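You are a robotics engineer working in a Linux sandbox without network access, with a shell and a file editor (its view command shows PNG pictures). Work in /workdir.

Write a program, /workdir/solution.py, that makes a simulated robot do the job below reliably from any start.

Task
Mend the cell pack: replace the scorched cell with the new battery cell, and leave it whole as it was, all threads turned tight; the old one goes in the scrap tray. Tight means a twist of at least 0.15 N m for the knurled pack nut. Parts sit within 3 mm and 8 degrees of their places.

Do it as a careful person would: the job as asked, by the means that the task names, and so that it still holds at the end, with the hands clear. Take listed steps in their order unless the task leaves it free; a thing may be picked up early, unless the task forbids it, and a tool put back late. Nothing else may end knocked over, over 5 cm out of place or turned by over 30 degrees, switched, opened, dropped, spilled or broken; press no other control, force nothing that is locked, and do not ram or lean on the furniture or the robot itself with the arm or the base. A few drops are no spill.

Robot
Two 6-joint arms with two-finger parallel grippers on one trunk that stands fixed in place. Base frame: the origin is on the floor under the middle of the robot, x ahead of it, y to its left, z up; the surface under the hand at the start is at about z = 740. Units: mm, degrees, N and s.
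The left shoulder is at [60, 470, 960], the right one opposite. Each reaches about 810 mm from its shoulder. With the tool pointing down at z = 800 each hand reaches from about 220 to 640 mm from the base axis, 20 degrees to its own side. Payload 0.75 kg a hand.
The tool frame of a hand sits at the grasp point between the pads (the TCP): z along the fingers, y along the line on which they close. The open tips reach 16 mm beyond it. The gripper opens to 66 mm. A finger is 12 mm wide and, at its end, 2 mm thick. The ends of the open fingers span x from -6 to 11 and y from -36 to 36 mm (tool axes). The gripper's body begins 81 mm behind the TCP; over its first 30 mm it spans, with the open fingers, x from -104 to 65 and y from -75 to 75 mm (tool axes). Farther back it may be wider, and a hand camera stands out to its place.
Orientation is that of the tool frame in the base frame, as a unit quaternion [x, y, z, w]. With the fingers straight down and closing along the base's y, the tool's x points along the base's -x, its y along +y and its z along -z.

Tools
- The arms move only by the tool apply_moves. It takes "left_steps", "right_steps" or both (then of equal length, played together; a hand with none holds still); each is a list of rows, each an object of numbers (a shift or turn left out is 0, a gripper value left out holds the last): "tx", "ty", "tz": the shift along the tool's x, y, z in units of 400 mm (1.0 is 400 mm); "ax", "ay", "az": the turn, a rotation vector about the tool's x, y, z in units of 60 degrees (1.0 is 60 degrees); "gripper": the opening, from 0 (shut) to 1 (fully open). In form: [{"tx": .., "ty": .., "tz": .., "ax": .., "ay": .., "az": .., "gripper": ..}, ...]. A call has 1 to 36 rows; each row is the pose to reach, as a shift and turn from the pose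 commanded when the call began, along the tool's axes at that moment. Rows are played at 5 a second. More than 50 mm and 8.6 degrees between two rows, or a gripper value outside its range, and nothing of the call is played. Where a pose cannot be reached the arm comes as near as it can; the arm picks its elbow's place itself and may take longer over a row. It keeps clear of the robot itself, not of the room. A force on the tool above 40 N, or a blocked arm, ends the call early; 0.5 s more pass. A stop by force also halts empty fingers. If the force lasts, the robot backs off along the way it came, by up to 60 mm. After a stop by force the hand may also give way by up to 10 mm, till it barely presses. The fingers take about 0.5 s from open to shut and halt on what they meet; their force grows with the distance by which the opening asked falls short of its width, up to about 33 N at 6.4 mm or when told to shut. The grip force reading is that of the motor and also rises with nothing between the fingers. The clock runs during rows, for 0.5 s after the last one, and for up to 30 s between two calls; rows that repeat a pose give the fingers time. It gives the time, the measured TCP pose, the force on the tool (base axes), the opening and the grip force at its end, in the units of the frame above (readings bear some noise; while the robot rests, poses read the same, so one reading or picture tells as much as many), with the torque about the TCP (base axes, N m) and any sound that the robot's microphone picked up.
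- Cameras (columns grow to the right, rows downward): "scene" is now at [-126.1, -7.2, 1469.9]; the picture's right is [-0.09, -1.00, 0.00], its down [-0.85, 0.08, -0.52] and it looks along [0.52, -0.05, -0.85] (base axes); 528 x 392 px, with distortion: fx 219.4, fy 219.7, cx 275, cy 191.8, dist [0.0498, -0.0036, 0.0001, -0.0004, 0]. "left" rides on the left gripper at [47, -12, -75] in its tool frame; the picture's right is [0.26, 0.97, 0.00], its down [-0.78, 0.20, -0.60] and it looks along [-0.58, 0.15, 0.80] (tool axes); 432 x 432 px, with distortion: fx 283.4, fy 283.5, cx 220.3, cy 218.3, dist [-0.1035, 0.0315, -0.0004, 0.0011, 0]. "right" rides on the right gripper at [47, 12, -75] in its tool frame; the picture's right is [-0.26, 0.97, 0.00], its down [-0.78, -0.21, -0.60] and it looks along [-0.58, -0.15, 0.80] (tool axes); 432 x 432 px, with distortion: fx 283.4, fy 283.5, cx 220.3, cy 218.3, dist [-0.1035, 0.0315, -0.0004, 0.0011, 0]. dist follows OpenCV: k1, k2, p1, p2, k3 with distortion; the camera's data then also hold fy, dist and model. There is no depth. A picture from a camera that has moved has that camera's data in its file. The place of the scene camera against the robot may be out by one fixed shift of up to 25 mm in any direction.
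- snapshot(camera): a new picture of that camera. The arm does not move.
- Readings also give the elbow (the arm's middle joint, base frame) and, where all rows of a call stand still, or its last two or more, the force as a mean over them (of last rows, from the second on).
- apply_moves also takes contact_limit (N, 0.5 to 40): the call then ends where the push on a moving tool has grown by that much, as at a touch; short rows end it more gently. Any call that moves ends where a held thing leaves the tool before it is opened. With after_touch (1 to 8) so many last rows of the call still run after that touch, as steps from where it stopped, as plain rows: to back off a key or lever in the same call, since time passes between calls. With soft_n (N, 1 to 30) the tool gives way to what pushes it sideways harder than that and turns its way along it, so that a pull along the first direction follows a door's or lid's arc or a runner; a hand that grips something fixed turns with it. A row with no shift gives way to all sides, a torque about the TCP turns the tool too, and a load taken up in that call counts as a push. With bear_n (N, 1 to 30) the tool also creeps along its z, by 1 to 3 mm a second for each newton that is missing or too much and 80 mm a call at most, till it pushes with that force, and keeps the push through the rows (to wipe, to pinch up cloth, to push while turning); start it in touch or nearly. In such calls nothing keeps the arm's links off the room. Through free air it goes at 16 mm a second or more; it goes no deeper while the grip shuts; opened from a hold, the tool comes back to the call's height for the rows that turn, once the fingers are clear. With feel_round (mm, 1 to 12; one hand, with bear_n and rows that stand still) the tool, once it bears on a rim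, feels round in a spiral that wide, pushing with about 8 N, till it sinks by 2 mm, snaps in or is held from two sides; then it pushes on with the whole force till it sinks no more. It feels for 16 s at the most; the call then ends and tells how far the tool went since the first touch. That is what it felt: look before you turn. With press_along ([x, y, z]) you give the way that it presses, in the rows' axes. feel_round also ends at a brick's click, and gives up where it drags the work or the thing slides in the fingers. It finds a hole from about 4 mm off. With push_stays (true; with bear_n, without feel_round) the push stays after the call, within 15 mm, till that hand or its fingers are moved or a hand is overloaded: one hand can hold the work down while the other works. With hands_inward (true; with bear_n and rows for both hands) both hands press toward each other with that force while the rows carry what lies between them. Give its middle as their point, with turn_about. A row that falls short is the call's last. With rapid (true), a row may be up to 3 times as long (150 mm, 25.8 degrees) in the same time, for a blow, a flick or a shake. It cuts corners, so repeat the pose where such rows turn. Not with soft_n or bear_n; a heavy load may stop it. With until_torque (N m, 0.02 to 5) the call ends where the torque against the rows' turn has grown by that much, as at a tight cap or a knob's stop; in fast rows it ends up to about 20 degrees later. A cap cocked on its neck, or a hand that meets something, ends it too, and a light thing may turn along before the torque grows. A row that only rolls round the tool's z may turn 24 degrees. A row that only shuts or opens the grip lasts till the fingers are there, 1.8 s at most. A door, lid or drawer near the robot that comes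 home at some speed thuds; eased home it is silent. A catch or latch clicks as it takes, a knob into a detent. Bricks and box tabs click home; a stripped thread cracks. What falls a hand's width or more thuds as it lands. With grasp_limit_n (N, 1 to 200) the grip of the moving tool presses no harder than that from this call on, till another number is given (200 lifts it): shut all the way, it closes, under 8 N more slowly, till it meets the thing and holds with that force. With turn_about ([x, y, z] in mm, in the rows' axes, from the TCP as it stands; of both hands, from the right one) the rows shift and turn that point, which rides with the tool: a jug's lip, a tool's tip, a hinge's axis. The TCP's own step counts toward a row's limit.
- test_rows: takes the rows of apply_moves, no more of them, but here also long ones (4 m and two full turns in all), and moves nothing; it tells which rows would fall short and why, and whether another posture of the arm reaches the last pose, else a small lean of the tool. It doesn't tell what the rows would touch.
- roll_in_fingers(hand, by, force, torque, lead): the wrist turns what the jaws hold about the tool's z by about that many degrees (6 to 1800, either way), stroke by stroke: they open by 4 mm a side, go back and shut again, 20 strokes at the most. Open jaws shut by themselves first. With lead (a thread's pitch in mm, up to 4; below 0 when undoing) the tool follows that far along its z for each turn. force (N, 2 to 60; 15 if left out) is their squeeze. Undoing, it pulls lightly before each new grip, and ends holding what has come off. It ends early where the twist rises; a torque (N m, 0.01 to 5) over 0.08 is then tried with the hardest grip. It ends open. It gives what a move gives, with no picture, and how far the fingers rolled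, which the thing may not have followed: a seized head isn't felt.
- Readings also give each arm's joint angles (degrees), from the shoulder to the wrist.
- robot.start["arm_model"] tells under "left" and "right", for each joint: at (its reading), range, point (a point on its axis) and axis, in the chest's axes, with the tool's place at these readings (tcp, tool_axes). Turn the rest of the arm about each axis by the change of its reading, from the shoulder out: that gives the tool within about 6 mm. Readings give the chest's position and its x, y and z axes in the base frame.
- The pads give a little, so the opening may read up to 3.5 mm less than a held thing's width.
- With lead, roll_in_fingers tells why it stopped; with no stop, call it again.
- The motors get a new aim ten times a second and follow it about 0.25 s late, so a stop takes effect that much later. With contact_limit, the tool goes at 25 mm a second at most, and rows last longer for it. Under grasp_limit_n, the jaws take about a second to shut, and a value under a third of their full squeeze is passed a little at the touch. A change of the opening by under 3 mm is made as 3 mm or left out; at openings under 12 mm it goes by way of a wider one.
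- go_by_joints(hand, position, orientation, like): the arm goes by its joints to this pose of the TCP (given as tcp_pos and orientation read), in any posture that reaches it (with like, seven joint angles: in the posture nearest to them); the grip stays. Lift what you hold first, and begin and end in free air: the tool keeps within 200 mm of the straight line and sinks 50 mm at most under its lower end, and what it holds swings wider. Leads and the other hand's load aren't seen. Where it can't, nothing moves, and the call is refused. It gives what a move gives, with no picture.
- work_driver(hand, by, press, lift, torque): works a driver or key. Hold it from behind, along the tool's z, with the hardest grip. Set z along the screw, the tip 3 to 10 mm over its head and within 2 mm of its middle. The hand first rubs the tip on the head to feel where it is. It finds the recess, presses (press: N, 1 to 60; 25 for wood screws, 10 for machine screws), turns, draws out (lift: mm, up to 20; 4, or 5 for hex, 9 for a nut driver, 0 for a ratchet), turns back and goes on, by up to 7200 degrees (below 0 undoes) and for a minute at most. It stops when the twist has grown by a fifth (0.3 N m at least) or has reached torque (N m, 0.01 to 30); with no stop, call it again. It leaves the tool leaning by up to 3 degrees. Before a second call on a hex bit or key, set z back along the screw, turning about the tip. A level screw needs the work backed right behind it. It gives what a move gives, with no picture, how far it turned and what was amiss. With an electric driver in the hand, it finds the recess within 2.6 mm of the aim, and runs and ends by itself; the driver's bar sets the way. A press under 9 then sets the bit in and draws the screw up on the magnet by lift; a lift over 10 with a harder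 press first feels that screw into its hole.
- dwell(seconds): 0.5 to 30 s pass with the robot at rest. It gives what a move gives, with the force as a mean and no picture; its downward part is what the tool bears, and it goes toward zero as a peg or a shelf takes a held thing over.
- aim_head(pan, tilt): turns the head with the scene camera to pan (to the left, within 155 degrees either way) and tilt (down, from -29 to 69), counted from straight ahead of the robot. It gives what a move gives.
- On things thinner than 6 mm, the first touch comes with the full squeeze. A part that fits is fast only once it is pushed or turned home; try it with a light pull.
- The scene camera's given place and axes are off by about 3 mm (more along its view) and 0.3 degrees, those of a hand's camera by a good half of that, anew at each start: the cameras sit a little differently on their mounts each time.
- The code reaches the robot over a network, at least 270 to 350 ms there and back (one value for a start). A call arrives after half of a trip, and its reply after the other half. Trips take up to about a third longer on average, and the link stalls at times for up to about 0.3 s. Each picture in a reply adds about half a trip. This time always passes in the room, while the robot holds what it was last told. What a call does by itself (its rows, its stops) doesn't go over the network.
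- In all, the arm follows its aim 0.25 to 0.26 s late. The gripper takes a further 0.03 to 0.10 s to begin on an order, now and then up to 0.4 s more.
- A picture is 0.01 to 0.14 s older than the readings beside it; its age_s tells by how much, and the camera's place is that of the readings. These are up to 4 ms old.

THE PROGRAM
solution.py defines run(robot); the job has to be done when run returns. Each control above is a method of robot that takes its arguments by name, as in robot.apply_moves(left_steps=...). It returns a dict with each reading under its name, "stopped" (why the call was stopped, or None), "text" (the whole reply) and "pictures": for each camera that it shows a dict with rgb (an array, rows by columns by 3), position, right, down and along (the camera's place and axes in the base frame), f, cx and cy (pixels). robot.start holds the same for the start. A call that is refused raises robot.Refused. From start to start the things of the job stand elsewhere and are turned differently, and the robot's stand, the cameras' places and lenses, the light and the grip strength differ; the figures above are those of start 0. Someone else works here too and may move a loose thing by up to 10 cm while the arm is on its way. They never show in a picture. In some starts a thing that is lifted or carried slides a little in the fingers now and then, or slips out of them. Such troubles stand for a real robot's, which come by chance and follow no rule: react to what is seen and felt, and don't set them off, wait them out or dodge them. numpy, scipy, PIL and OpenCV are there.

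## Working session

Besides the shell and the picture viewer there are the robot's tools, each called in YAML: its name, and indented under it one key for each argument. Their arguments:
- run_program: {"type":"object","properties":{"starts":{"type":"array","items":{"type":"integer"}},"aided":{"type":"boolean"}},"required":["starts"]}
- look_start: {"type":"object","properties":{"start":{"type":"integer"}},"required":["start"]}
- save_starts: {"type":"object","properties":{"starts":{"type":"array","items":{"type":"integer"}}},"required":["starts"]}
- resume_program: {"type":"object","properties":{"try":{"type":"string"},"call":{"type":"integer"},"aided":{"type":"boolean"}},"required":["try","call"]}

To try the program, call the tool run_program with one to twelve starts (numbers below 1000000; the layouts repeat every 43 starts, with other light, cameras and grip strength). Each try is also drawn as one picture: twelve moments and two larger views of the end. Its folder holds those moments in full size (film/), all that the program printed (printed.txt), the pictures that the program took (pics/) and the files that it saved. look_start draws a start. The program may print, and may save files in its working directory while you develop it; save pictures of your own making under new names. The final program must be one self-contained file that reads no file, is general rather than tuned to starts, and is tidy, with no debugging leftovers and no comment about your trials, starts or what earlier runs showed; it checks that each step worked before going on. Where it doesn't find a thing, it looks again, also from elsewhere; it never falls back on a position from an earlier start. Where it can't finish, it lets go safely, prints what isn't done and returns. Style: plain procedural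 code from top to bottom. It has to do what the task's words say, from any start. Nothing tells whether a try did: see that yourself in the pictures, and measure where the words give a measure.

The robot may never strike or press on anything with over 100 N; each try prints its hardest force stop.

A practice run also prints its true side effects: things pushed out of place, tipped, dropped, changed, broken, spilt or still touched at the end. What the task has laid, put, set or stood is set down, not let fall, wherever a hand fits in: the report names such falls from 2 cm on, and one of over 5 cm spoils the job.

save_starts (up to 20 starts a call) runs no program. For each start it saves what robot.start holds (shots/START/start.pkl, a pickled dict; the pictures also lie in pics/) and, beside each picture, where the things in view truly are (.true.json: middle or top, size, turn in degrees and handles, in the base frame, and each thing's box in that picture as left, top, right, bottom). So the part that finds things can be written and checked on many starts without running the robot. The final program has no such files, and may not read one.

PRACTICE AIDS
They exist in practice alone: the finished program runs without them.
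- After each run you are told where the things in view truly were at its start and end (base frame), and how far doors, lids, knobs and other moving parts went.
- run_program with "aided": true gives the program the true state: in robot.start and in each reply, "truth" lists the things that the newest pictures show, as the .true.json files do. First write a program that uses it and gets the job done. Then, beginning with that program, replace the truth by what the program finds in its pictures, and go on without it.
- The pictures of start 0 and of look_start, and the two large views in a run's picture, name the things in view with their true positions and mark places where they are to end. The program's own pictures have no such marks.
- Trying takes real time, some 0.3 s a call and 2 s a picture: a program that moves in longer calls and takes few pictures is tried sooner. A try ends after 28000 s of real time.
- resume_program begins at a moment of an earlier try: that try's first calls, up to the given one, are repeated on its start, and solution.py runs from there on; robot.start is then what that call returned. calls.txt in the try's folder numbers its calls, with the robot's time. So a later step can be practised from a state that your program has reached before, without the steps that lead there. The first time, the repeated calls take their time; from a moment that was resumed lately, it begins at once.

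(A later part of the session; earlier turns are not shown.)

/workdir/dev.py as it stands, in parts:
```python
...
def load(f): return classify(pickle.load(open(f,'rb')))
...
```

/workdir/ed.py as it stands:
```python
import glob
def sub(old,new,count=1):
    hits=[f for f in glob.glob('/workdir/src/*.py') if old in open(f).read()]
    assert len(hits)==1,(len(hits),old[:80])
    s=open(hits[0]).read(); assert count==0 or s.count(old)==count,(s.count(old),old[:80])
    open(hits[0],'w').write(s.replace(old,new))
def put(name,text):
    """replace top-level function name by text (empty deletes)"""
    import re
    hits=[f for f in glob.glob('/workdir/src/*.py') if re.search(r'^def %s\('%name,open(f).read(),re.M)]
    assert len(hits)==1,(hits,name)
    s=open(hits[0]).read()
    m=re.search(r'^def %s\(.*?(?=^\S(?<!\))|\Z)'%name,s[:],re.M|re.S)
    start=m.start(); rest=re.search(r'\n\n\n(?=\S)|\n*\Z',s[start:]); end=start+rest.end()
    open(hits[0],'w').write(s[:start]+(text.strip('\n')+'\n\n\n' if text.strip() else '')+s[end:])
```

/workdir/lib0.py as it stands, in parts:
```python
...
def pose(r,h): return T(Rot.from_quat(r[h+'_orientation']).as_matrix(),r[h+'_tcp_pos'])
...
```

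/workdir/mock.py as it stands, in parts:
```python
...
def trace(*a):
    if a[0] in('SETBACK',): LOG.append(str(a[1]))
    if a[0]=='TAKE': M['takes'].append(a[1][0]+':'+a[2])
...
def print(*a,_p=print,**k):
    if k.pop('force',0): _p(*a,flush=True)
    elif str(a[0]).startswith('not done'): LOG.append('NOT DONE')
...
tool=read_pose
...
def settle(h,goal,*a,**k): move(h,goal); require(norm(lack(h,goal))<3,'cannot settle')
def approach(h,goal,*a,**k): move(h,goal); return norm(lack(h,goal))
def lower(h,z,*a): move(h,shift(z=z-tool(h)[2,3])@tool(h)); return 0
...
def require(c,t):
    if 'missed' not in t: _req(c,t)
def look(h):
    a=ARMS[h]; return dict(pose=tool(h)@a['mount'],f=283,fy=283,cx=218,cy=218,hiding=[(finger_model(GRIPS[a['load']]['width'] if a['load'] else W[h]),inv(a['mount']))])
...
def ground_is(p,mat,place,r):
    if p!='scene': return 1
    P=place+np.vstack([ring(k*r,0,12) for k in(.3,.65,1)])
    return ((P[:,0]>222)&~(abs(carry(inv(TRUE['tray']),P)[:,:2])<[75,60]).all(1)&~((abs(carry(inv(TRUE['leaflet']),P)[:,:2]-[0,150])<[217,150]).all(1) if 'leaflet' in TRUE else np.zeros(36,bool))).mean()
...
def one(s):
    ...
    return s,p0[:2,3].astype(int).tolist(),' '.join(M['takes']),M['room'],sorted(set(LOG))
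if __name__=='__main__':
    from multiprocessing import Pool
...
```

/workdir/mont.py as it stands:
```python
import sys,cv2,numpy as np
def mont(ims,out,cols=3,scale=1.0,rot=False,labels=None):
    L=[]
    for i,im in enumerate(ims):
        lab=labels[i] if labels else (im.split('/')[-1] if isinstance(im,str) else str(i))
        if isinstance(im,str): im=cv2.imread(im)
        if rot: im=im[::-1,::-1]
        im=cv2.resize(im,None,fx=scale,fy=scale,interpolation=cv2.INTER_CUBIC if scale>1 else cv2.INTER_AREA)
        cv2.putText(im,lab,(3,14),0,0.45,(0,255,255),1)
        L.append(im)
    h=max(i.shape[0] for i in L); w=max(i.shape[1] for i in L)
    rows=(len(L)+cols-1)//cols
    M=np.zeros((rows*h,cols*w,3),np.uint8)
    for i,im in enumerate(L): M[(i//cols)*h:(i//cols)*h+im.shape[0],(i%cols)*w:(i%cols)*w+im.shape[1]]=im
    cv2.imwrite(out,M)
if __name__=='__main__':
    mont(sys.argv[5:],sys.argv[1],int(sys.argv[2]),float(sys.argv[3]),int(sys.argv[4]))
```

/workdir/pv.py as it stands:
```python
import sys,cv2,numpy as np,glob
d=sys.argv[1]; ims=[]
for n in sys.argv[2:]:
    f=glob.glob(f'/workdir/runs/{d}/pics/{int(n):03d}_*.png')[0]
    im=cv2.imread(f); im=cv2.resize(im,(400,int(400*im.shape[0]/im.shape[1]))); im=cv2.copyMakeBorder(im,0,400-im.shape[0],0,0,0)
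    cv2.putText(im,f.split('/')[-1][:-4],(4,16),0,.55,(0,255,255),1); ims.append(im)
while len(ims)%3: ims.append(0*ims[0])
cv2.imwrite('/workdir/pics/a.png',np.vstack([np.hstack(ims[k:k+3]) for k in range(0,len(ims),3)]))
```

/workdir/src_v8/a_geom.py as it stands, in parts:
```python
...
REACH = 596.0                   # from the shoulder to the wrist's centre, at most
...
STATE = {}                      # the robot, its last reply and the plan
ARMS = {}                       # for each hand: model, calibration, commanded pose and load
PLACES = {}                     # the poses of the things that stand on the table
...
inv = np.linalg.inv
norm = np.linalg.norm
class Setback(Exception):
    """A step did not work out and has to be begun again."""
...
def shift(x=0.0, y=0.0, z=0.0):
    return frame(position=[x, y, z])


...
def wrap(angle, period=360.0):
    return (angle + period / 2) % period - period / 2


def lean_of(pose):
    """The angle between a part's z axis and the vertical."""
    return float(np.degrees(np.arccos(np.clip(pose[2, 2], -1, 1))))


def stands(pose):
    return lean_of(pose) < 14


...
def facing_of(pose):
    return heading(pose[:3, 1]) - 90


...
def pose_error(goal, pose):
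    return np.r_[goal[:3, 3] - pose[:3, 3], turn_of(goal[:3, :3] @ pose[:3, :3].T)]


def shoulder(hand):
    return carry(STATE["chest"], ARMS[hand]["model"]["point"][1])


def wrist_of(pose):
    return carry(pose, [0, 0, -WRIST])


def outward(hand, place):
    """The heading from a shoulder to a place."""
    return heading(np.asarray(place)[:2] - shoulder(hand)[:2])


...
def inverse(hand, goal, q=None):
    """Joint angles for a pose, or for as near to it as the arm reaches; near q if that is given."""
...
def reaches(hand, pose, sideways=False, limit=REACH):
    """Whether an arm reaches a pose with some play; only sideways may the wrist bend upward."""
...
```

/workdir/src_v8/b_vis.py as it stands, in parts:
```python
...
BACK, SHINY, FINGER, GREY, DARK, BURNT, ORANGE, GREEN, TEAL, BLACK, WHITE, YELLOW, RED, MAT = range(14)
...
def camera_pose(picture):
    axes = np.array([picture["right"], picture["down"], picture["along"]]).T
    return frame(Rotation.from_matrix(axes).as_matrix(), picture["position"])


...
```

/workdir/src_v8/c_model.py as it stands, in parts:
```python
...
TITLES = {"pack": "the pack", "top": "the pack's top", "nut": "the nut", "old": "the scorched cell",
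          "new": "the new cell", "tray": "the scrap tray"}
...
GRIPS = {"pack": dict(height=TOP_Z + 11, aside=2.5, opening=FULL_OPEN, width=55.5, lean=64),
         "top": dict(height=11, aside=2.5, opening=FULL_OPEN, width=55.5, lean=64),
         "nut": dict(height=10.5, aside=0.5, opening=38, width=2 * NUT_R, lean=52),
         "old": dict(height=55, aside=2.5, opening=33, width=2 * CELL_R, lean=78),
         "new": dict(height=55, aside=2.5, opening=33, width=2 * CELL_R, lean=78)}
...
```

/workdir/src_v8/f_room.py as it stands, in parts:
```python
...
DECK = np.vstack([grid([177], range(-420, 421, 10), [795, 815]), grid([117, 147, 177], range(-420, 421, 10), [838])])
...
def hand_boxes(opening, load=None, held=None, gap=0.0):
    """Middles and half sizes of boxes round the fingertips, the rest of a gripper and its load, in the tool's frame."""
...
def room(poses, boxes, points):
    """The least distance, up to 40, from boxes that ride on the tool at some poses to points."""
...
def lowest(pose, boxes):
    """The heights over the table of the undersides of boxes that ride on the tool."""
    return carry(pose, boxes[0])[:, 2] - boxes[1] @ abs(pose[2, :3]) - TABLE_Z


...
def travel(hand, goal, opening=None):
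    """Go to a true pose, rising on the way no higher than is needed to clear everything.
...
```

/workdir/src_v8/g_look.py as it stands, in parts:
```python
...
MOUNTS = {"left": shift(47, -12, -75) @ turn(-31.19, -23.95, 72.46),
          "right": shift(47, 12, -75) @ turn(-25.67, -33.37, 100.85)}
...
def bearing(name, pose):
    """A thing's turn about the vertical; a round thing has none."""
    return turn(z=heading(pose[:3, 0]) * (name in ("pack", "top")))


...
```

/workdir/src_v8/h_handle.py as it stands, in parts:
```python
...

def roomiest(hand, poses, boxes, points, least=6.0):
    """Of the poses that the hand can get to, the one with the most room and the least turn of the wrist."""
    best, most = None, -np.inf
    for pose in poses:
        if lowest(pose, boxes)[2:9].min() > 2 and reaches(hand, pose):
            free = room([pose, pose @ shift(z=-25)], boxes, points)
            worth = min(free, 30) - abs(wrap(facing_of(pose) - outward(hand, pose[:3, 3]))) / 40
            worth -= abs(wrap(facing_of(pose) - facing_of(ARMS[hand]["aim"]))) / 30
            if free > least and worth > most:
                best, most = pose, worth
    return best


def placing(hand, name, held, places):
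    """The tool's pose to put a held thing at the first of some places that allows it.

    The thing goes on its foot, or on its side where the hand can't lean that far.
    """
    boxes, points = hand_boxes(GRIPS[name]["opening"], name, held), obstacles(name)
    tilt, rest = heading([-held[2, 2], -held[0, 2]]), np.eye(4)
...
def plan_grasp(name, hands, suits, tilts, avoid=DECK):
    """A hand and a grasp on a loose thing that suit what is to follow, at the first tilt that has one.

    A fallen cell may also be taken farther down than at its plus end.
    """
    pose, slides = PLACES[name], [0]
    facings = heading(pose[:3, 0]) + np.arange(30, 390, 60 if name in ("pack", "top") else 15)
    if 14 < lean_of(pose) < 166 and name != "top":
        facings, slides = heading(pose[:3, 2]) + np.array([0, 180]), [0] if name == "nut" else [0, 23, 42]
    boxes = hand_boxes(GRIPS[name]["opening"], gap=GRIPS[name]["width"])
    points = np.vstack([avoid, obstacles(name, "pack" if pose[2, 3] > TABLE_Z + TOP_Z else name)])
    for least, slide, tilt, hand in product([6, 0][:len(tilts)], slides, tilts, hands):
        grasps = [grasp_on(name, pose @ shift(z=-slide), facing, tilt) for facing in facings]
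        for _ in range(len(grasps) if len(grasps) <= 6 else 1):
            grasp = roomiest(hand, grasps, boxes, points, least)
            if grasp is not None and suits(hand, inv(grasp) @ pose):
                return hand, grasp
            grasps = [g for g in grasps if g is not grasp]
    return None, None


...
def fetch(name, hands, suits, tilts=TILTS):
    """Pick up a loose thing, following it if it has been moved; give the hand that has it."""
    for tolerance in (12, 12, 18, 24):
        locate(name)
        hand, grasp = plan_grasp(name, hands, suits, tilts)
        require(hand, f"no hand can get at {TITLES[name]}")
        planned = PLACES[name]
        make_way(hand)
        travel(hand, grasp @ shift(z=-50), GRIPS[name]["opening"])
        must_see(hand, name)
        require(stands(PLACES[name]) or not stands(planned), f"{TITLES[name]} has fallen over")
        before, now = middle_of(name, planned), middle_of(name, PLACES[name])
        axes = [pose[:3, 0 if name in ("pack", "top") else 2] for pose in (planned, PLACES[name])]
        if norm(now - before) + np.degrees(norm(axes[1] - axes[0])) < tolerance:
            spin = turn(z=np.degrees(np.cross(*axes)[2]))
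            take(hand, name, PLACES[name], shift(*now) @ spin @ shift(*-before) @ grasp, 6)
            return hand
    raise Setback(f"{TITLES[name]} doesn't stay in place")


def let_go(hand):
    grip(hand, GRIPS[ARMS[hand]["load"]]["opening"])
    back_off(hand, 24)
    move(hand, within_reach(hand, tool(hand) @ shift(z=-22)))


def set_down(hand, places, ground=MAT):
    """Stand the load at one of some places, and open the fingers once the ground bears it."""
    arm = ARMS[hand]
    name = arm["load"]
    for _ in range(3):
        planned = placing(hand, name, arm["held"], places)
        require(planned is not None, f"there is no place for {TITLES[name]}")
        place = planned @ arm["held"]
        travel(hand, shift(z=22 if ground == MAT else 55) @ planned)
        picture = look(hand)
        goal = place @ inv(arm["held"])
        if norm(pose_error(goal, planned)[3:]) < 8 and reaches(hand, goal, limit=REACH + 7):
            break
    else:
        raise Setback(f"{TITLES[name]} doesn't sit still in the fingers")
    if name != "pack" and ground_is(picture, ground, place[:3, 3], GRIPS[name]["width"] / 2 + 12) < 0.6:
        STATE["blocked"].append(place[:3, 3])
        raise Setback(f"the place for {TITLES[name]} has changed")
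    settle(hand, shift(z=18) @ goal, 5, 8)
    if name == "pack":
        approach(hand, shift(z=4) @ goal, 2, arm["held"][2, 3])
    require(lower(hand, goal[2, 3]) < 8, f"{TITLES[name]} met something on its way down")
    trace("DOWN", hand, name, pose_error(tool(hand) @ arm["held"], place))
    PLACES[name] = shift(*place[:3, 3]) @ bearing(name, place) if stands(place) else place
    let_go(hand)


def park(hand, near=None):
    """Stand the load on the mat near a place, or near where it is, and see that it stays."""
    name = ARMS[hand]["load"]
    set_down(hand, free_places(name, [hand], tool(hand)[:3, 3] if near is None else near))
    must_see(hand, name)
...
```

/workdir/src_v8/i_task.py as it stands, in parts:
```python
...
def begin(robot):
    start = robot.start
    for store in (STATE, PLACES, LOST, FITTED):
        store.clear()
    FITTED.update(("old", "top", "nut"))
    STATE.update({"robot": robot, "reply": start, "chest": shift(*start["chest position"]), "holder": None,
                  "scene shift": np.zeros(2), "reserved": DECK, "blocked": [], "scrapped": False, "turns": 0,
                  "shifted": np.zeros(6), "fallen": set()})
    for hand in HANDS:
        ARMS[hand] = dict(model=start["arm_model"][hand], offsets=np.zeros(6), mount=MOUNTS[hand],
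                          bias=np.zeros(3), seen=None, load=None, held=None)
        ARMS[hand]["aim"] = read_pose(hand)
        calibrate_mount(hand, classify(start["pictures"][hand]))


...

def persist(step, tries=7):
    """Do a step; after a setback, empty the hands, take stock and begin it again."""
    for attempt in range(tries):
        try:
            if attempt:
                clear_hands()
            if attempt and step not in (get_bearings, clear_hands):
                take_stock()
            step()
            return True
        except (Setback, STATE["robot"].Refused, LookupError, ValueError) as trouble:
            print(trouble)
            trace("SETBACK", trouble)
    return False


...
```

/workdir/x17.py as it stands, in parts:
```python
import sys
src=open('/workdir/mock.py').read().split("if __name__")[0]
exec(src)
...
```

View /workdir/runs/063_start126/film.png

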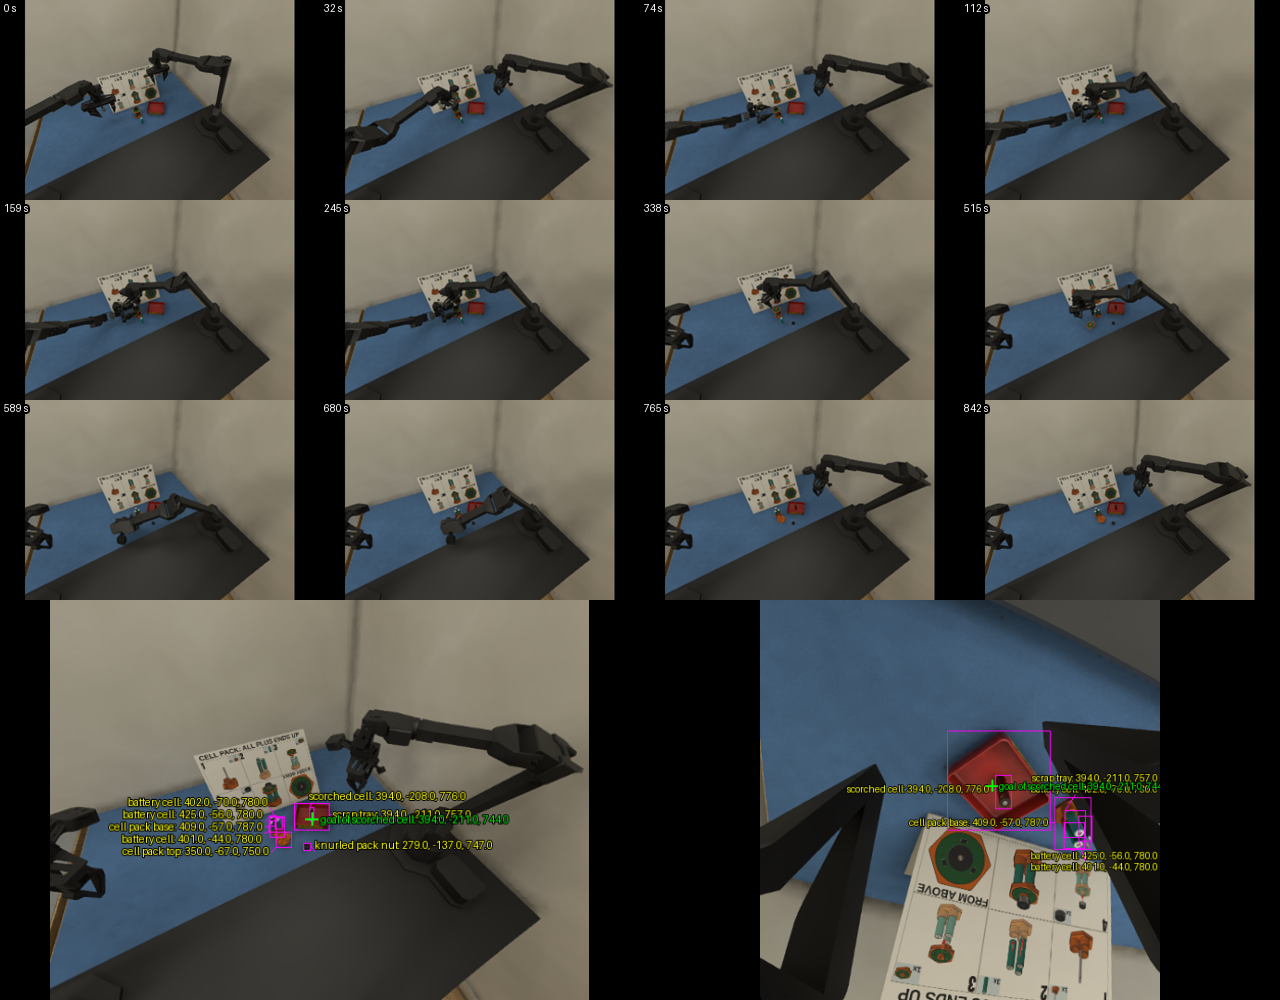

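```bash
cd /workdir && python3 pv.py 063_start126 380 384 419 422 425 430 433 438 440 472 475 479; cat runs/063_start126/pics/479_right.json | head -c 900
```

```text
{"position": [304.9, -62.1, 905.0], "right": [-0.6916, -0.7113, -0.1258], "down": [-0.7149, 0.6989, -0.0215], "along": [0.1032, 0.075, -0.9919], "f": 283.4, "cx": 220.3, "cy": 218.3, "fy": 283.5, "dist": [-0.1035, 0.0315, -0.0004, 0.0011, 0], "model": "radial", "age_s": 0.097}
```

View /workdir/pics/a.png

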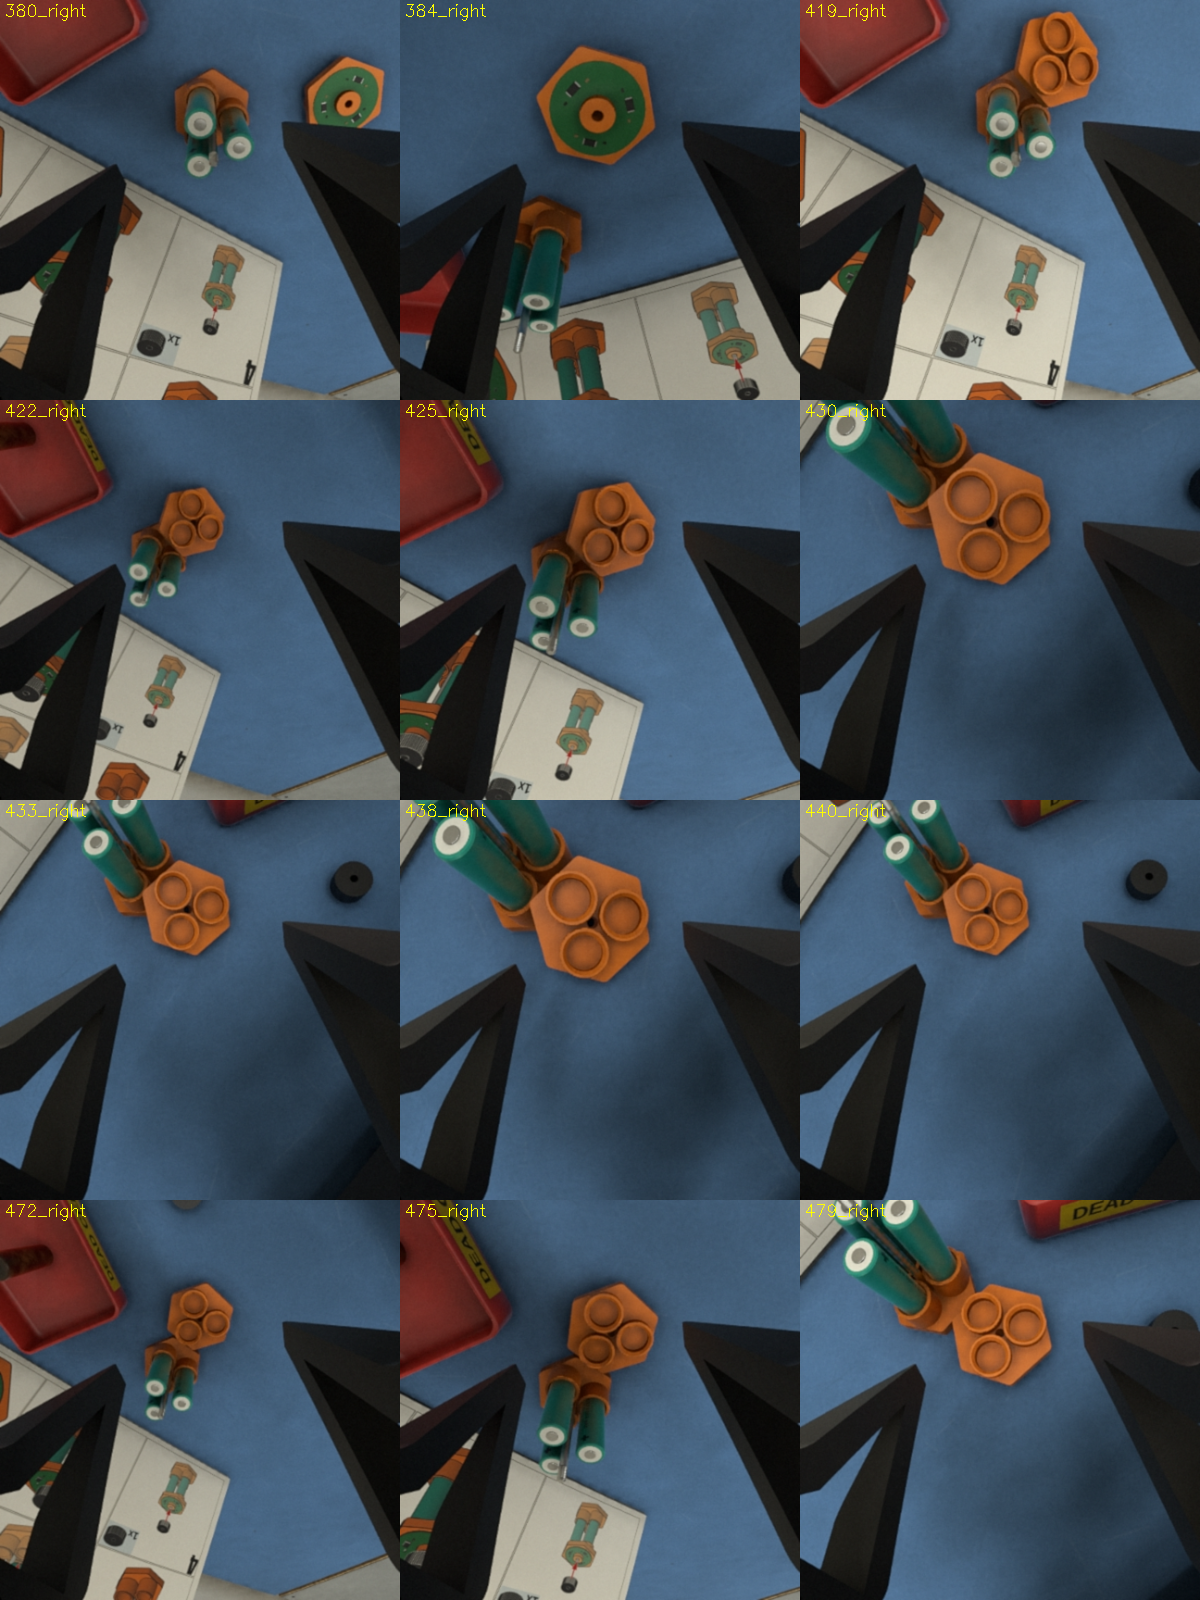

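```bash
cd /workdir && cat > x18.py <<'E'
exec(open('/workdir/dev.py').read())
class R: pass
r=R(); r.start=pickle.load(open('/workdir/shots/40/start.pkl','rb')); begin(r)
for n in (430,438,440,479,504,579):
    p=json.load(open(f'/workdir/runs/063_start126/pics/{n}_right.json'))
    T=camera_pose(p)@inv(MOUNTS['right'])
    print(n,T[:3,3],round(facing_of(T)),round(180-lean_of(T)),T[:3,2])
    for d in (0,24,50):
        G=T@shift(z=d); print('   ',inverse('right',G),round(norm(wrist_of(G)-shoulder('right'))),wrist_of(G),round(room([G],hand_boxes(66),DECK)))
E
python3 x18.py; cat > solution.py <<'E'
def run(robot):
    print(robot.start["text"][:1500])
E
```

```text
0.0 mount left [ 0.36 -1.8  -1.46] 0.96
0.0 mount right [ 1.88  1.1  -0.87] 1.0
430 [332.6  -40.45 792.99] -222 39 [ 0.44 -0.45 -0.78]
    [ 70.41  55.71  60.23 -34.58  84.68 -59.18] 551 [244.68  49.22 948.64] 15
    [ 68.99  56.43  62.77 -35.34  81.28 -58.34] 546 [255.23  38.46 929.96] 22
    [ 67.41  57.54  64.93 -36.3   77.83 -57.51] 540 [266.66  26.8  909.72] 34
438 [331.67 -38.71 797.59] -224 39 [ 0.43 -0.46 -0.78]
    [ 70.35  56.02  58.51 -33.81  86.39 -58.41] 555 [246.47  52.62 953.79] 15
    [ 68.96  56.58  61.34 -34.51  82.88 -57.53] 549 [256.69  41.66 935.05] 24
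    [ 67.42  57.55  63.78 -35.4   79.32 -56.67] 543 [267.77  29.78 914.74] 35
440 [306.69 -22.17 844.88] -223 39 [ 0.42 -0.48 -0.77]
    [ 73.26  54.96  51.34 -32.73  96.26 -62.26] 569 [223.38  73.68 999.39] 12
    [ 71.94  54.48  56.02 -33.06  92.05 -61.03] 560 [233.38  62.17 980.85] 10
    [ 70.47  54.49  60.15 -33.62  87.84 -59.89] 551 [244.21  49.71 960.76] 10
479 [317.93 -59.81 816.67] -212 38 [ 0.51 -0.36 -0.78]
    [ 72.03  44.36  77.79 -38.08  74.8  -60.27] 506 [216.05  11.52 973.3 ] -4
    [ 70.4   45.76  79.26 -39.2   71.7  -59.5 ] 502 [228.28   2.96 954.5 ] 0
    [ 68.61  47.55  80.4  -40.54  68.54 -58.68] 499 [241.52  -6.31 934.14] 8
504 [317.59 -60.47 816.5 ] -212 39 [ 0.51 -0.36 -0.78]
    [ 72.05  44.35  77.88 -38.07  74.89 -60.8 ] 506 [215.81  11.33 972.98] -5
    [ 70.42  45.75  79.37 -39.2   71.79 -60.02] 502 [228.03   2.71 954.21] 1
    [ 68.63  47.52  80.53 -40.55  68.62 -59.2 ] 498 [241.26  -6.62 933.86] 7
579 [318.38 -60.18 816.32] -212 38 [ 0.51 -0.36 -0.78]
    [ 71.99  44.3   77.99 -38.2   74.58 -60.8 ] 506 [216.22  10.86 972.9 ] -5
    [ 70.36  45.72  79.44 -39.33  71.5  -60.03] 502 [228.48   2.34 954.11] 1
    [ 68.56  47.52  80.55 -40.69  68.34 -59.22] 498 [241.76  -6.9  933.76] 8
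```

resume_program:
  try: "063_start126"
  call: 456
  aided: true

```text
start 126: the program ran to its end; ended at 708 s after 0 calls; force stops 0; side effects: none; picture: runs/064_start126/film.png
truly, at the start (base frame, mm): cell pack base middle [406.0, -54.0, 787.0], turned -31.0 degrees; battery cell middle [422.0, -55.0, 780.0], turned -31.0 degrees; battery cell middle [399.0, -41.0, 780.0], turned -31.0 degrees; battery cell middle [327.0, -65.0, 772.0], turned 171.0 degrees; cell pack top middle [406.0, -54.0, 817.0], turned -31.0 degrees; knurled pack nut middle [406.0, -54.0, 834.0], turned -31.0 degrees; scorched cell middle [398.0, -68.0, 780.0], turned -31.0 degrees; scrap top [394.0, -211.0, 744.0], turned -121.0 degrees; scrap tray middle [394.0, -211.0, 757.0], turned -121.0 degrees; leaflet middle [603.0, -91.0, 873.0], turned -91.0 degrees
truly, at the end (base frame, mm): cell pack base middle [409.0, -57.0, 787.0], turned -27.0 degrees; battery cell middle [425.0, -56.0, 780.0], turned -28.0 degrees; battery cell middle [401.0, -44.0, 780.0], turned -29.0 degrees; battery cell middle [402.0, -70.0, 780.0], turned 53.0 degrees; cell pack top middle [350.0, -67.0, 750.0], turned 148.0 degrees; knurled pack nut middle [279.0, -137.0, 747.0], turned 34.0 degrees; scorched cell middle [394.0, -208.0, 776.0], turned -33.0 degrees; scrap tray middle [394.0, -211.0, 757.0], turned -121.0 degrees; leaflet middle [603.0, -91.0, 873.0], turned -91.0 degrees
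time: 707.4
left_tcp_pos: [249.7, 336.2, 1036.3]
left_orientation: [0.3, 0.954, 0.022, -0.008]
left_wrist_force: [-0.3, -0.5, 0.3]
left_moment: [0.0, 0.01, 0.01]
left_width: 66.0
left_gripper_force: 0.1
left_joint angles: [36.9, -22.7, 0.0, 117.3, -2.1, 87.1, 2.1]
left_elbow: [11.0, 506.9, 1260.2]
right_tcp_pos: [317.8, -58.6, 816.6]
right_orientation: [0.909, -0.254, 0.311, 0.111]
right_wrist_force: [-1.5, -4.9, 7.7]
right_moment: [0.4, 0.97, 0.04]
right_width: 66.0
right_gripper_force: 0.0
right_joint angles: [72.1, 44.7, 0.0, 77.2, -38.0, 75.2, -61.0]
right_elbow: [138.2, -228.9, 1131.1]
right hand out of reach, approached as far as the arm can: row 1 (row 1: the arm would meet the robot's body; short by 22.0 mm and 1.0 degrees)
right joints allow a turn about the tool's z of: [230.0, 0.0]
chest position: [0.1, -0.0, 959.8]
chest axes: [[1.0, 0.0, 0.0], [0.0, 1.0, 0.0], [0.0, 0.0, 1.0]]
head pan, tilt: [-27.2, 48.5]
```

```bash
cd /workdir && cp final_063.py solution.py; cat runs/063_start121/printed.txt; grep -v "apply_moves$\|snapshot$" runs/063_start121/calls.txt | head -20; ls runs/063_start121/film
```

```text
the nut bears a twist of 0.34 N m
the pack is mended
35 63.4 s go_by_joints
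36 65.7 s go_by_joints
189 309.6 s go_by_joints
190 311.9 s go_by_joints
364 537.9 s go_by_joints
365 540.2 s go_by_joints
564 853.3 s go_by_joints
570 861.8 s go_by_joints
571 864.2 s go_by_joints
00_0s.png
01_37s.png
02_72s.png
03_108s.png
04_153s.png
05_241s.png
06_333s.png
07_511s.png
08_601s.png
09_702s.png
10_867s.png
11_931s.png
```

View /workdir/runs/063_start121/film.png

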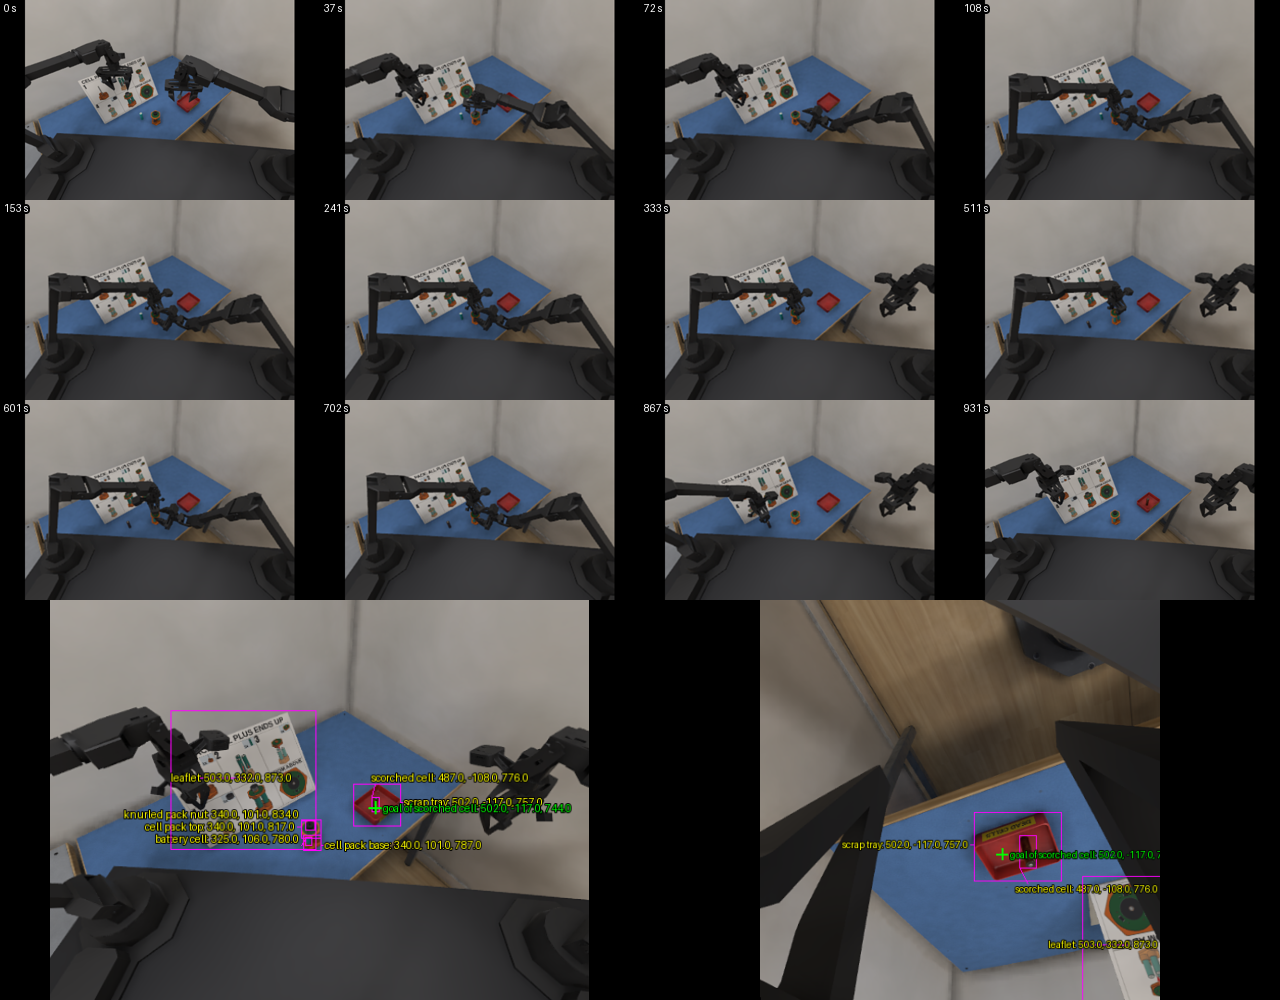

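```bash
cd /workdir && awk '{d=$2-p; p=$2; if($4=="snapshot") printf "\n%d@%d S ", $1,$2; else if ($4=="apply_moves") printf "%.1f ", d; else printf "J%.1f ", d}' runs/063_start121/calls.txt | awk 'NF>2' | cut -c1-200
```

```text
3@4 S 4.4 
5@9 S 3.3 1.1 
8@14 S 4.6 1.1 
11@20 S 3.2 
13@23 S 1.9 2.4 3.3 
17@32 S 3.4 1.1 
20@36 S 5.0 
22@42 S 1.6 3.1 1.1 
26@48 S 1.7 1.6 
29@52 S 2.0 3.2 
33@58 S 2.4 J2.4 J2.3 1.3 
38@67 S 2.1 1.2 1.1 1.1 1.3 1.0 1.1 1.9 1.1 1.0 2.7 1.0 
51@84 S 1.5 1.3 1.5 1.2 1.1 1.0 1.5 1.0 
60@94 S 1.4 1.1 1.7 3.1 1.6 2.4 
67@106 S 2.0 3.0 1.7 2.2 
72@115 S 1.4 1.1 1.7 3.0 1.7 2.3 
79@127 S 1.4 1.6 3.1 1.6 2.5 
85@137 S 1.5 1.1 1.7 3.0 1.7 2.2 
92@149 S 1.3 1.3 1.0 1.1 1.1 1.1 1.1 1.1 1.1 1.1 1.7 3.0 1.7 2.3 
107@169 S 1.9 3.1 1.5 2.3 
112@179 S 2.0 3.0 1.5 2.2 
117@188 S 1.9 3.1 1.7 1.2 1.6 2.3 
124@200 S 1.9 3.1 1.6 1.3 1.6 2.3 
131@212 S 1.3 1.1 1.6 3.1 1.7 1.2 1.5 2.2 
140@226 S 1.4 1.0 1.7 3.1 1.6 1.3 1.7 2.3 
149@241 S 2.0 3.0 1.7 1.3 1.7 2.3 
156@253 S 2.0 3.2 1.7 1.1 1.6 1.1 5.1 4.6 2.1 
166@276 S 1.7 1.4 1.1 1.1 1.0 1.1 1.1 1.7 1.2 1.3 1.3 1.2 1.1 
180@292 S 2.0 4.8 1.3 1.7 1.1 1.0 1.1 1.5 J2.3 J2.3 2.7 1.3 
193@316 S 1.6 1.3 1.6 1.3 1.2 1.0 1.7 1.7 1.3 1.3 1.2 1.3 1.2 1.3 1.1 1.1 1.9 2.1 
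212@341 S 1.8 1.5 1.3 1.0 1.1 1.0 1.7 1.7 1.2 1.3 1.3 1.2 1.1 
226@359 S 1.9 1.5 
229@362 S 2.1 1.1 
232@366 S 1.6 1.0 1.5 1.3 1.1 1.0 1.1 1.1 1.0 1.7 1.7 1.3 1.3 1.2 1.3 1.3 1.3 1.5 2.7 1.2 
253@394 S 1.7 1.5 1.2 1.1 1.0 1.7 1.7 1.3 1.2 1.3 1.3 1.1 
266@410 S 2.7 
268@413 S 1.3 1.3 1.4 1.3 1.1 1.0 2.1 1.7 1.2 1.3 2.0 3.0 1.7 
282@434 S 1.7 1.5 1.5 
286@439 S 1.5 1.3 1.0 1.1 1.1 1.0 1.1 1.0 1.1 1.1 1.0 1.1 1.0 1.1 1.0 1.7 1.6 1.3 1.2 1.3 1.3 1.4 1.1 1.5 1.9 
312@470 S 1.8 1.5 
315@474 S 1.4 1.1 1.7 1.3 1.3 1.1 1.1 1.6 1.7 1.3 2.3 2.3 1.3 
329@494 S 1.6 1.1 
332@497 S 1.6 1.1 1.1 1.2 1.3 1.1 1.1 1.1 1.0 1.1 1.2 1.1 1.0 1.1 1.1 1.1 1.0 1.1 1.0 1.7 1.7 1.3 1.3 1.2 1.3 1.2 1.1 
360@529 S 1.7 2.7 1.4 J2.4 J2.3 1.3 
367@541 S 1.9 1.1 1.1 1.2 1.3 1.1 1.1 1.1 1.1 1.1 1.0 1.1 1.1 1.7 1.0 1.1 1.1 2.7 1.7 
387@566 S 1.4 1.3 1.7 1.2 1.3 1.1 1.0 1.1 1.0 1.1 1.7 1.8 1.3 1.3 2.3 4.4 
404@592 S 1.7 1.1 1.3 1.1 1.0 1.1 1.1 1.1 3.4 1.7 1.1 1.0 1.3 1.7 2.3 
420@614 S 1.4 1.2 1.1 1.1 1.0 1.1 1.0 1.7 3.5 1.5 2.3 
432@631 S 1.4 1.1 1.0 1.7 3.5 1.7 2.2 
440@644 S 1.3 1.7 3.5 1.6 2.3 
446@655 S 2.2 3.5 1.7 2.3 
451@665 S 1.4 1.3 1.0 1.1 1.2 1.0 1.1 1.7 3.5 1.7 2.5 
463@683 S 1.4 1.1 1.6 3.5 1.6 2.3 
470@695 S 1.9 3.5 1.6 2.3 
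475@705 S 1.5 1.1 1.0 1.1 1.1 1.0 1.7 3.5 1.7 2.2 
486@721 S 2.1 3.4 1.7 2.2 
491@731 S 2.0 3.4 1.7 2.3 
496@740 S 1.5 1.0 1.7 3.4 1.7 2.3 
503@752 S 1.4 1.6 3.5 1.5 2.3 
509@763 S 2.4 3.5 1.7 2.2 
514@773 S 2.0 4.7 1.6 2.3 
519@784 S 1.4 1.1 1.0 1.7 4.6 1.7 2.2 
527@798 S 2.0 1.7 1.6 1.3 
532@805 S 1.4 1.1 1.1 1.1 1.1 1.7 1.6 1.7 1.6 1.7 1.6 1.7 1.7 1.6 1.7 1.3 
549@829 S 1.4 1.0 1.1 1.6 1.7 1.7 1.6 1.7 1.2 1.3 1.3 1.3 1.2 4.5 J1.1 1.5 1.1 1.0 1.1 1.5 J2.3 J2.4 1.7 1.2 
574@867 S 2.8 2.1 1.1 
578@873 S 1.5 1.1 1.4 1.3 1.1 1.0 1.0 1.7 1.7 1.2 2.1 2.0 4.9 1.5 1.7 
594@899 S 1.6 
596@901 S 1.5 1.2 1.2 1.3 1.0 1.1 1.0 1.1 1.6 1.7 1.4 1.3 1.3 1.2 1.3 1.0 
613@922 S 4.4 3.7 
```

```bash
cd /workdir && python3 - <<'E'
exec(open('/workdir/ed.py').read())
sub('''    """Of the poses that the hand can get to, the one with the most room and the least turn of the wrist."""
''','''    """Of the poses that the hand can get to, the one with the most room and the least turn of the wrist.

    The robot keeps a leaning hand farther from its deck.
    """
''')
sub('''            worth = min(free, 30) - abs(wrap(facing_of(pose) - outward''','''            if lean_of(pose) < 162:
                free = min(free, room([pose @ shift(z=-back) for back in (0, 25, 50)], boxes, DECK) - 10)
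            worth = min(free, 30) - abs(wrap(facing_of(pose) - outward''')
sub('''    A fallen cell may also be taken farther down than at its plus end.
''','''    A fallen cell may also be taken farther down than at its plus end. No grasp is tried more than twice.
''')
sub('''        for _ in range(len(grasps) if len(grasps) <= 6 else 1):''','''        grasps = [g for g in grasps if sum(norm(pose_error(g, tried)) < 12 for tried in STATE["tried"]) < 2]
        for _ in range(len(grasps) if len(grasps) <= 6 else 1):''')
sub('''        require(hand, f"no hand can get at {TITLES[name]}")
''','''        STATE["tried"] = STATE["tried"] + [grasp] if hand else []
        require(hand, f"no hand can get at {TITLES[name]}")
''')
sub('''@ grasp, 6)
            return hand''','''@ grasp, 6)
            STATE["tried"] = []
            return hand''')
sub('''"fallen": set()})''','''"fallen": set(), "tried": []})''')
sub('def persist(step, tries=7):','def persist(step, tries=10):')
put('set_down','''
def set_down(hand, places, ground=MAT):
    """Stand the load at one of some places, and open the fingers once the ground bears it.

    A place that doesn't work out is shunned from then on.
    """
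    arm, blocked = ARMS[hand], STATE["blocked"]
    name = arm["load"]
    for _ in range(3):
        planned = placing(hand, name, arm["held"], places)
        require(planned is not None, f"there is no place for {TITLES[name]}")
        place = planned @ arm["held"]
        STATE["blocked"] = blocked + [place[:3, 3]]
        travel(hand, shift(z=22 if ground == MAT else 55) @ planned)
        picture = look(hand)
        goal = place @ inv(arm["held"])
        if norm(pose_error(goal, planned)[3:]) < 8 and reaches(hand, goal, limit=REACH + 7):
            break
    else:
        raise Setback(f"{TITLES[name]} doesn't sit still in the fingers")
    bare = name == "pack" or ground_is(picture, ground, place[:3, 3], GRIPS[name]["width"] / 2 + 12) >= 0.6
    require(bare, f"the place for {TITLES[name]} has changed")
    settle(hand, shift(z=18) @ goal, 5, 8)
    if name == "pack":
        approach(hand, shift(z=4) @ goal, 2, arm["held"][2, 3])
    require(lower(hand, goal[2, 3]) < 8, f"{TITLES[name]} met something on its way down")
    trace("DOWN", hand, name, pose_error(tool(hand) @ arm["held"], place))
    STATE["blocked"] = blocked
    PLACES[name] = shift(*place[:3, 3]) @ bearing(name, place) if stands(place) else place
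    let_go(hand)
''')
E
grep -n '"blocked"' src/*.py; python3 mock.py "range(0,86)" | tail -12 | cut -c1-220
```

```text
src/h_handle.py:57:    taken = np.vstack([obstacles(*[arm["load"] for arm in ARMS.values()]), *STATE["blocked"]])
src/h_handle.py:153:    arm, blocked = ARMS[hand], STATE["blocked"]
src/h_handle.py:159:        STATE["blocked"] = blocked + [place[:3, 3]]
src/h_handle.py:174:    STATE["blocked"] = blocked
src/i_task.py:548:                  "scene shift": np.zeros(2), "reserved": DECK, "blocked": [], "scrapped": False, "turns": 0,
8 [381, 106] l:pack l:top l:new l:old l:new l:top l:nut l:old (0, 'deck', 3, 'left', ['take', 'approach', 'move']) []
18 [287, 95] l:top r:new l:old l:new l:top l:nut l:old (-2, 'tray', 6, 'right', ['persist', 'put_on_nut', 'hold_pack']) []
33 [359, 23] l:top r:old l:new l:top l:nut r:nut r:old  ['swing leaflet 20']
48 [326, 239] l:pack l:top l:old l:new l:top l:nut l:old (-2, 'tray', 6, 'right', ['persist', 'put_on_nut', 'hold_pack']) []
failed 0 of 86 takes 6.27906976744186
```

```bash
cd /workdir && cat > x19.py <<'E'
import sys
src=open('/workdir/mock.py').read().split("if __name__")[0].replace("exec(open('/workdir/dev.py').read())","exec(open('/workdir/dev.py').read().replace('/workdir/src/','/workdir/'+sys.argv[1]+'/'))")
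exec(src)
_t=take
def take(hand,name,pose,grasp,lift):
    r=[round(room([grasp@shift(z=-b)],hand_boxes(GRIPS[name]['opening'],gap=GRIPS[name]['width']),DECK)) for b in (0,25,50)]
    if lean_of(grasp)<175 or min(r)<20: print(S,hand,name,pose[:2,3].round(),'tilt',round(180-lean_of(grasp)),'facing',round(facing_of(grasp)),r,force=1)
    _t(hand,name,pose,grasp,lift)
for S in eval(sys.argv[2]): one(S)
E
(python3 x19.py src_v8 "range(43)" > /tmp/a.txt &  python3 x19.py src "range(43)" > /tmp/b.txt; wait); cat /tmp/a.txt; echo; cat /tmp/b.txt
```

```text
0 left nut [260. 240.] tilt 0 facing -45 [13, 22, 33]
0 left old [460. 120.] tilt 15 facing -40 [40, 40, 40]
1 right top [260.  40.] tilt 0 facing -10 [15, 23, 40]
2 left new [331. -66.] tilt 15 facing -45 [40, 40, 40]
2 right old [260. 220.] tilt 45 facing 90 [12, 28, 40]
3 left new [218. 142.] tilt 0 facing 0 [18, 26, 32]
3 left top [260. -40.] tilt 0 facing -50 [16, 23, 23]
3 left old [440.  80.] tilt 15 facing -50 [40, 40, 40]
7 right old [260. 120.] tilt 15 facing 70 [30, 32, 39]
8 left new [200.  62.] tilt 30 facing -180 [12, 24, 37]
8 left old [260. 180.] tilt 15 facing -75 [32, 34, 40]
12 left new [204.  78.] tilt 15 facing -180 [8, 17, 30]
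13 right top [260. -60.] tilt 0 facing 50 [16, 23, 23]
17 right old [260. 120.] tilt 15 facing 75 [32, 34, 40]
19 left old [260. 200.] tilt 30 facing -105 [34, 40, 40]
20 left nut [260. 140.] tilt 0 facing -45 [13, 22, 33]
23 right pack [438.  -8.] tilt 15 facing 35 [40, 40, 40]
26 right old [260. 180.] tilt 30 facing 85 [24, 35, 40]
28 right old [260. 120.] tilt 15 facing 75 [32, 34, 40]
29 right old [232.  58.] tilt 0 facing 49 [8, 16, 31]
29 left nut [260. 200.] tilt 0 facing -5 [15, 23, 40]
31 left nut [260. 160.] tilt 0 facing -55 [13, 24, 31]
33 left top [260.   0.] tilt 0 facing -10 [15, 23, 40]
33 right nut [260. -20.] tilt 0 facing 10 [13, 22, 40]
34 left new [451. -29.] tilt 15 facing -30 [40, 40, 40]
34 right old [260. 120.] tilt 15 facing 70 [30, 32, 39]
35 right old [260. 200.] tilt 45 facing 85 [9, 26, 34]
37 right old [260. 160.] tilt 30 facing -255 [34, 40, 40]
38 left old [260. 180.] tilt 15 facing -70 [30, 32, 39]
39 left old [260. 160.] tilt 15 facing -70 [30, 32, 39]

0 left nut [260. 240.] tilt 0 facing -45 [13, 22, 33]
0 left old [460. 120.] tilt 15 facing -40 [40, 40, 40]
1 right top [260.  40.] tilt 0 facing -10 [15, 23, 40]
2 left new [331. -66.] tilt 15 facing -45 [40, 40, 40]
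2 left old [260. 220.] tilt 45 facing -120 [40, 40, 40]
3 left new [218. 142.] tilt 0 facing 0 [18, 26, 32]
3 left top [260. -40.] tilt 0 facing -50 [16, 23, 23]
3 left old [440.  80.] tilt 15 facing -50 [40, 40, 40]
7 right old [260. 120.] tilt 15 facing 70 [30, 32, 39]
8 left new [200.  62.] tilt 0 facing 0 [0, 7, 14]
8 left old [260. 180.] tilt 15 facing -75 [32, 34, 40]
12 left new [204.  78.] tilt 15 facing -180 [8, 17, 30]
13 right top [260. -60.] tilt 0 facing 50 [16, 23, 23]
17 right old [260. 120.] tilt 15 facing 75 [32, 34, 40]
19 left old [260. 200.] tilt 30 facing -120 [40, 40, 40]
20 left nut [260. 140.] tilt 0 facing -45 [13, 22, 33]
23 right pack [438.  -8.] tilt 15 facing 35 [40, 40, 40]
26 right old [260. 180.] tilt 30 facing -260 [30, 40, 40]
28 right old [260. 120.] tilt 15 facing 75 [32, 34, 40]
29 right old [232.  58.] tilt 0 facing 49 [8, 16, 31]
29 left nut [260. 200.] tilt 0 facing -5 [15, 23, 40]
31 left nut [260. 160.] tilt 0 facing -55 [13, 24, 31]
33 left top [260.   0.] tilt 0 facing -10 [15, 23, 40]
33 right nut [260. -20.] tilt 0 facing 10 [13, 22, 40]
34 left new [451. -29.] tilt 15 facing -30 [40, 40, 40]
34 right old [260. 120.] tilt 15 facing 70 [30, 32, 39]
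35 left old [260. 200.] tilt 45 facing -125 [40, 40, 40]
37 right old [260. 160.] tilt 30 facing -255 [34, 40, 40]
38 left old [260. 180.] tilt 15 facing -70 [30, 32, 39]
39 left old [260. 160.] tilt 15 facing -70 [30, 32, 39]
```

```bash
cd /workdir && python3 - <<'E'
exec(open('/workdir/ed.py').read())
put('roomiest','''
def roomiest(hand, poses, boxes, points, least=6.0):
    """Of the poses that the hand can get to, the one with the most room and the least turn of the wrist.

    The robot doesn't let a leaning hand come close to its deck.
    """
    best, most = None, -np.inf
    for pose in poses:
        if lowest(pose, boxes)[2:9].min() <= 2 or not reaches(hand, pose):
            continue
        if lean_of(pose) < 162 and room([pose @ shift(z=-back) for back in (0, 25, 50)], boxes, DECK) < 7:
            continue
        free = room([pose, pose @ shift(z=-25)], boxes, points)
        worth = min(free, 30) - abs(wrap(facing_of(pose) - outward(hand, pose[:3, 3]))) / 40
        worth -= abs(wrap(facing_of(pose) - facing_of(ARMS[hand]["aim"]))) / 30
        if free > least and worth > most:
            best, most = pose, worth
    return best
''')
E
python3 x19.py src "range(43)" > /tmp/b.txt; diff /tmp/a.txt /tmp/b.txt; cat inject.py | head -60;  echo "import sys; sys.path.insert(0,'/workdir'); exec(open('/workdir/dev.py').read())" > solution.py
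```

```text
import os,traceback
_S=int(re.search(r'start(\d+)',os.getcwd()+'start0').group(1))
_F=list(FAULTS.get(_S,[])); _C={'pick':{}, 'load':None,'play':0,'look':0}
def _count(hand,kind):
    n=ARMS[hand]['load']
    if not any(a['load'] for a in ARMS.values()): _C['load']=None
    if not n: return
    if _C['load']!=n: _C.update(load=n,play=0,look=0); _C['pick'][n]=_C['pick'].get(n,0)+1
    _C[kind]+=1
    for f in _F:
        if f[0]==n and _C.get('step')==f[1] and f[2]==kind and f[3]==_C[kind]:
            _F.remove(f); w=reading(hand,'width'); trace('INJECT',f)
            call('apply_moves',**{hand+'_steps':[{'gripper':min(1,(w+6)/66)}]*3+[{'gripper':0}]*3}); play(hand,[ARMS[hand]['aim']])
_play=play; _look=look; _ts=trace_step
def play(hand,*a,**k):
    r=_play(hand,*a,**k); _count(hand,'play'); return r
def look(hand):
    _count(hand,'look'); return _look(hand)
def trace_step(k): _C['step']=k; _ts(k)
_call2=call
def call(name,**kw):
    for hand in HANDS:
        rows=kw.get(hand+'_steps'); n=ARMS[hand]['load']
        if rows and n and len(rows)>3 and np.hypot(rows[-1].get('tx',0),rows[-1].get('ty',0))>0.1:
            for f in _F:
                if f[0]==n and _C.get('step')==f[1] and f[2]=='travel':
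                    _F.remove(f); trace('INJECT',f,len(rows))
                    for r in rows[min(f[3],len(rows)-2):]: r['gripper']=min(1,(reading(hand,'width')+8)/66)
                    _call2(name,**kw); return _call2(name,**{hand+'_steps':[{'gripper':0}]*4})
    return _call2(name,**kw)
```

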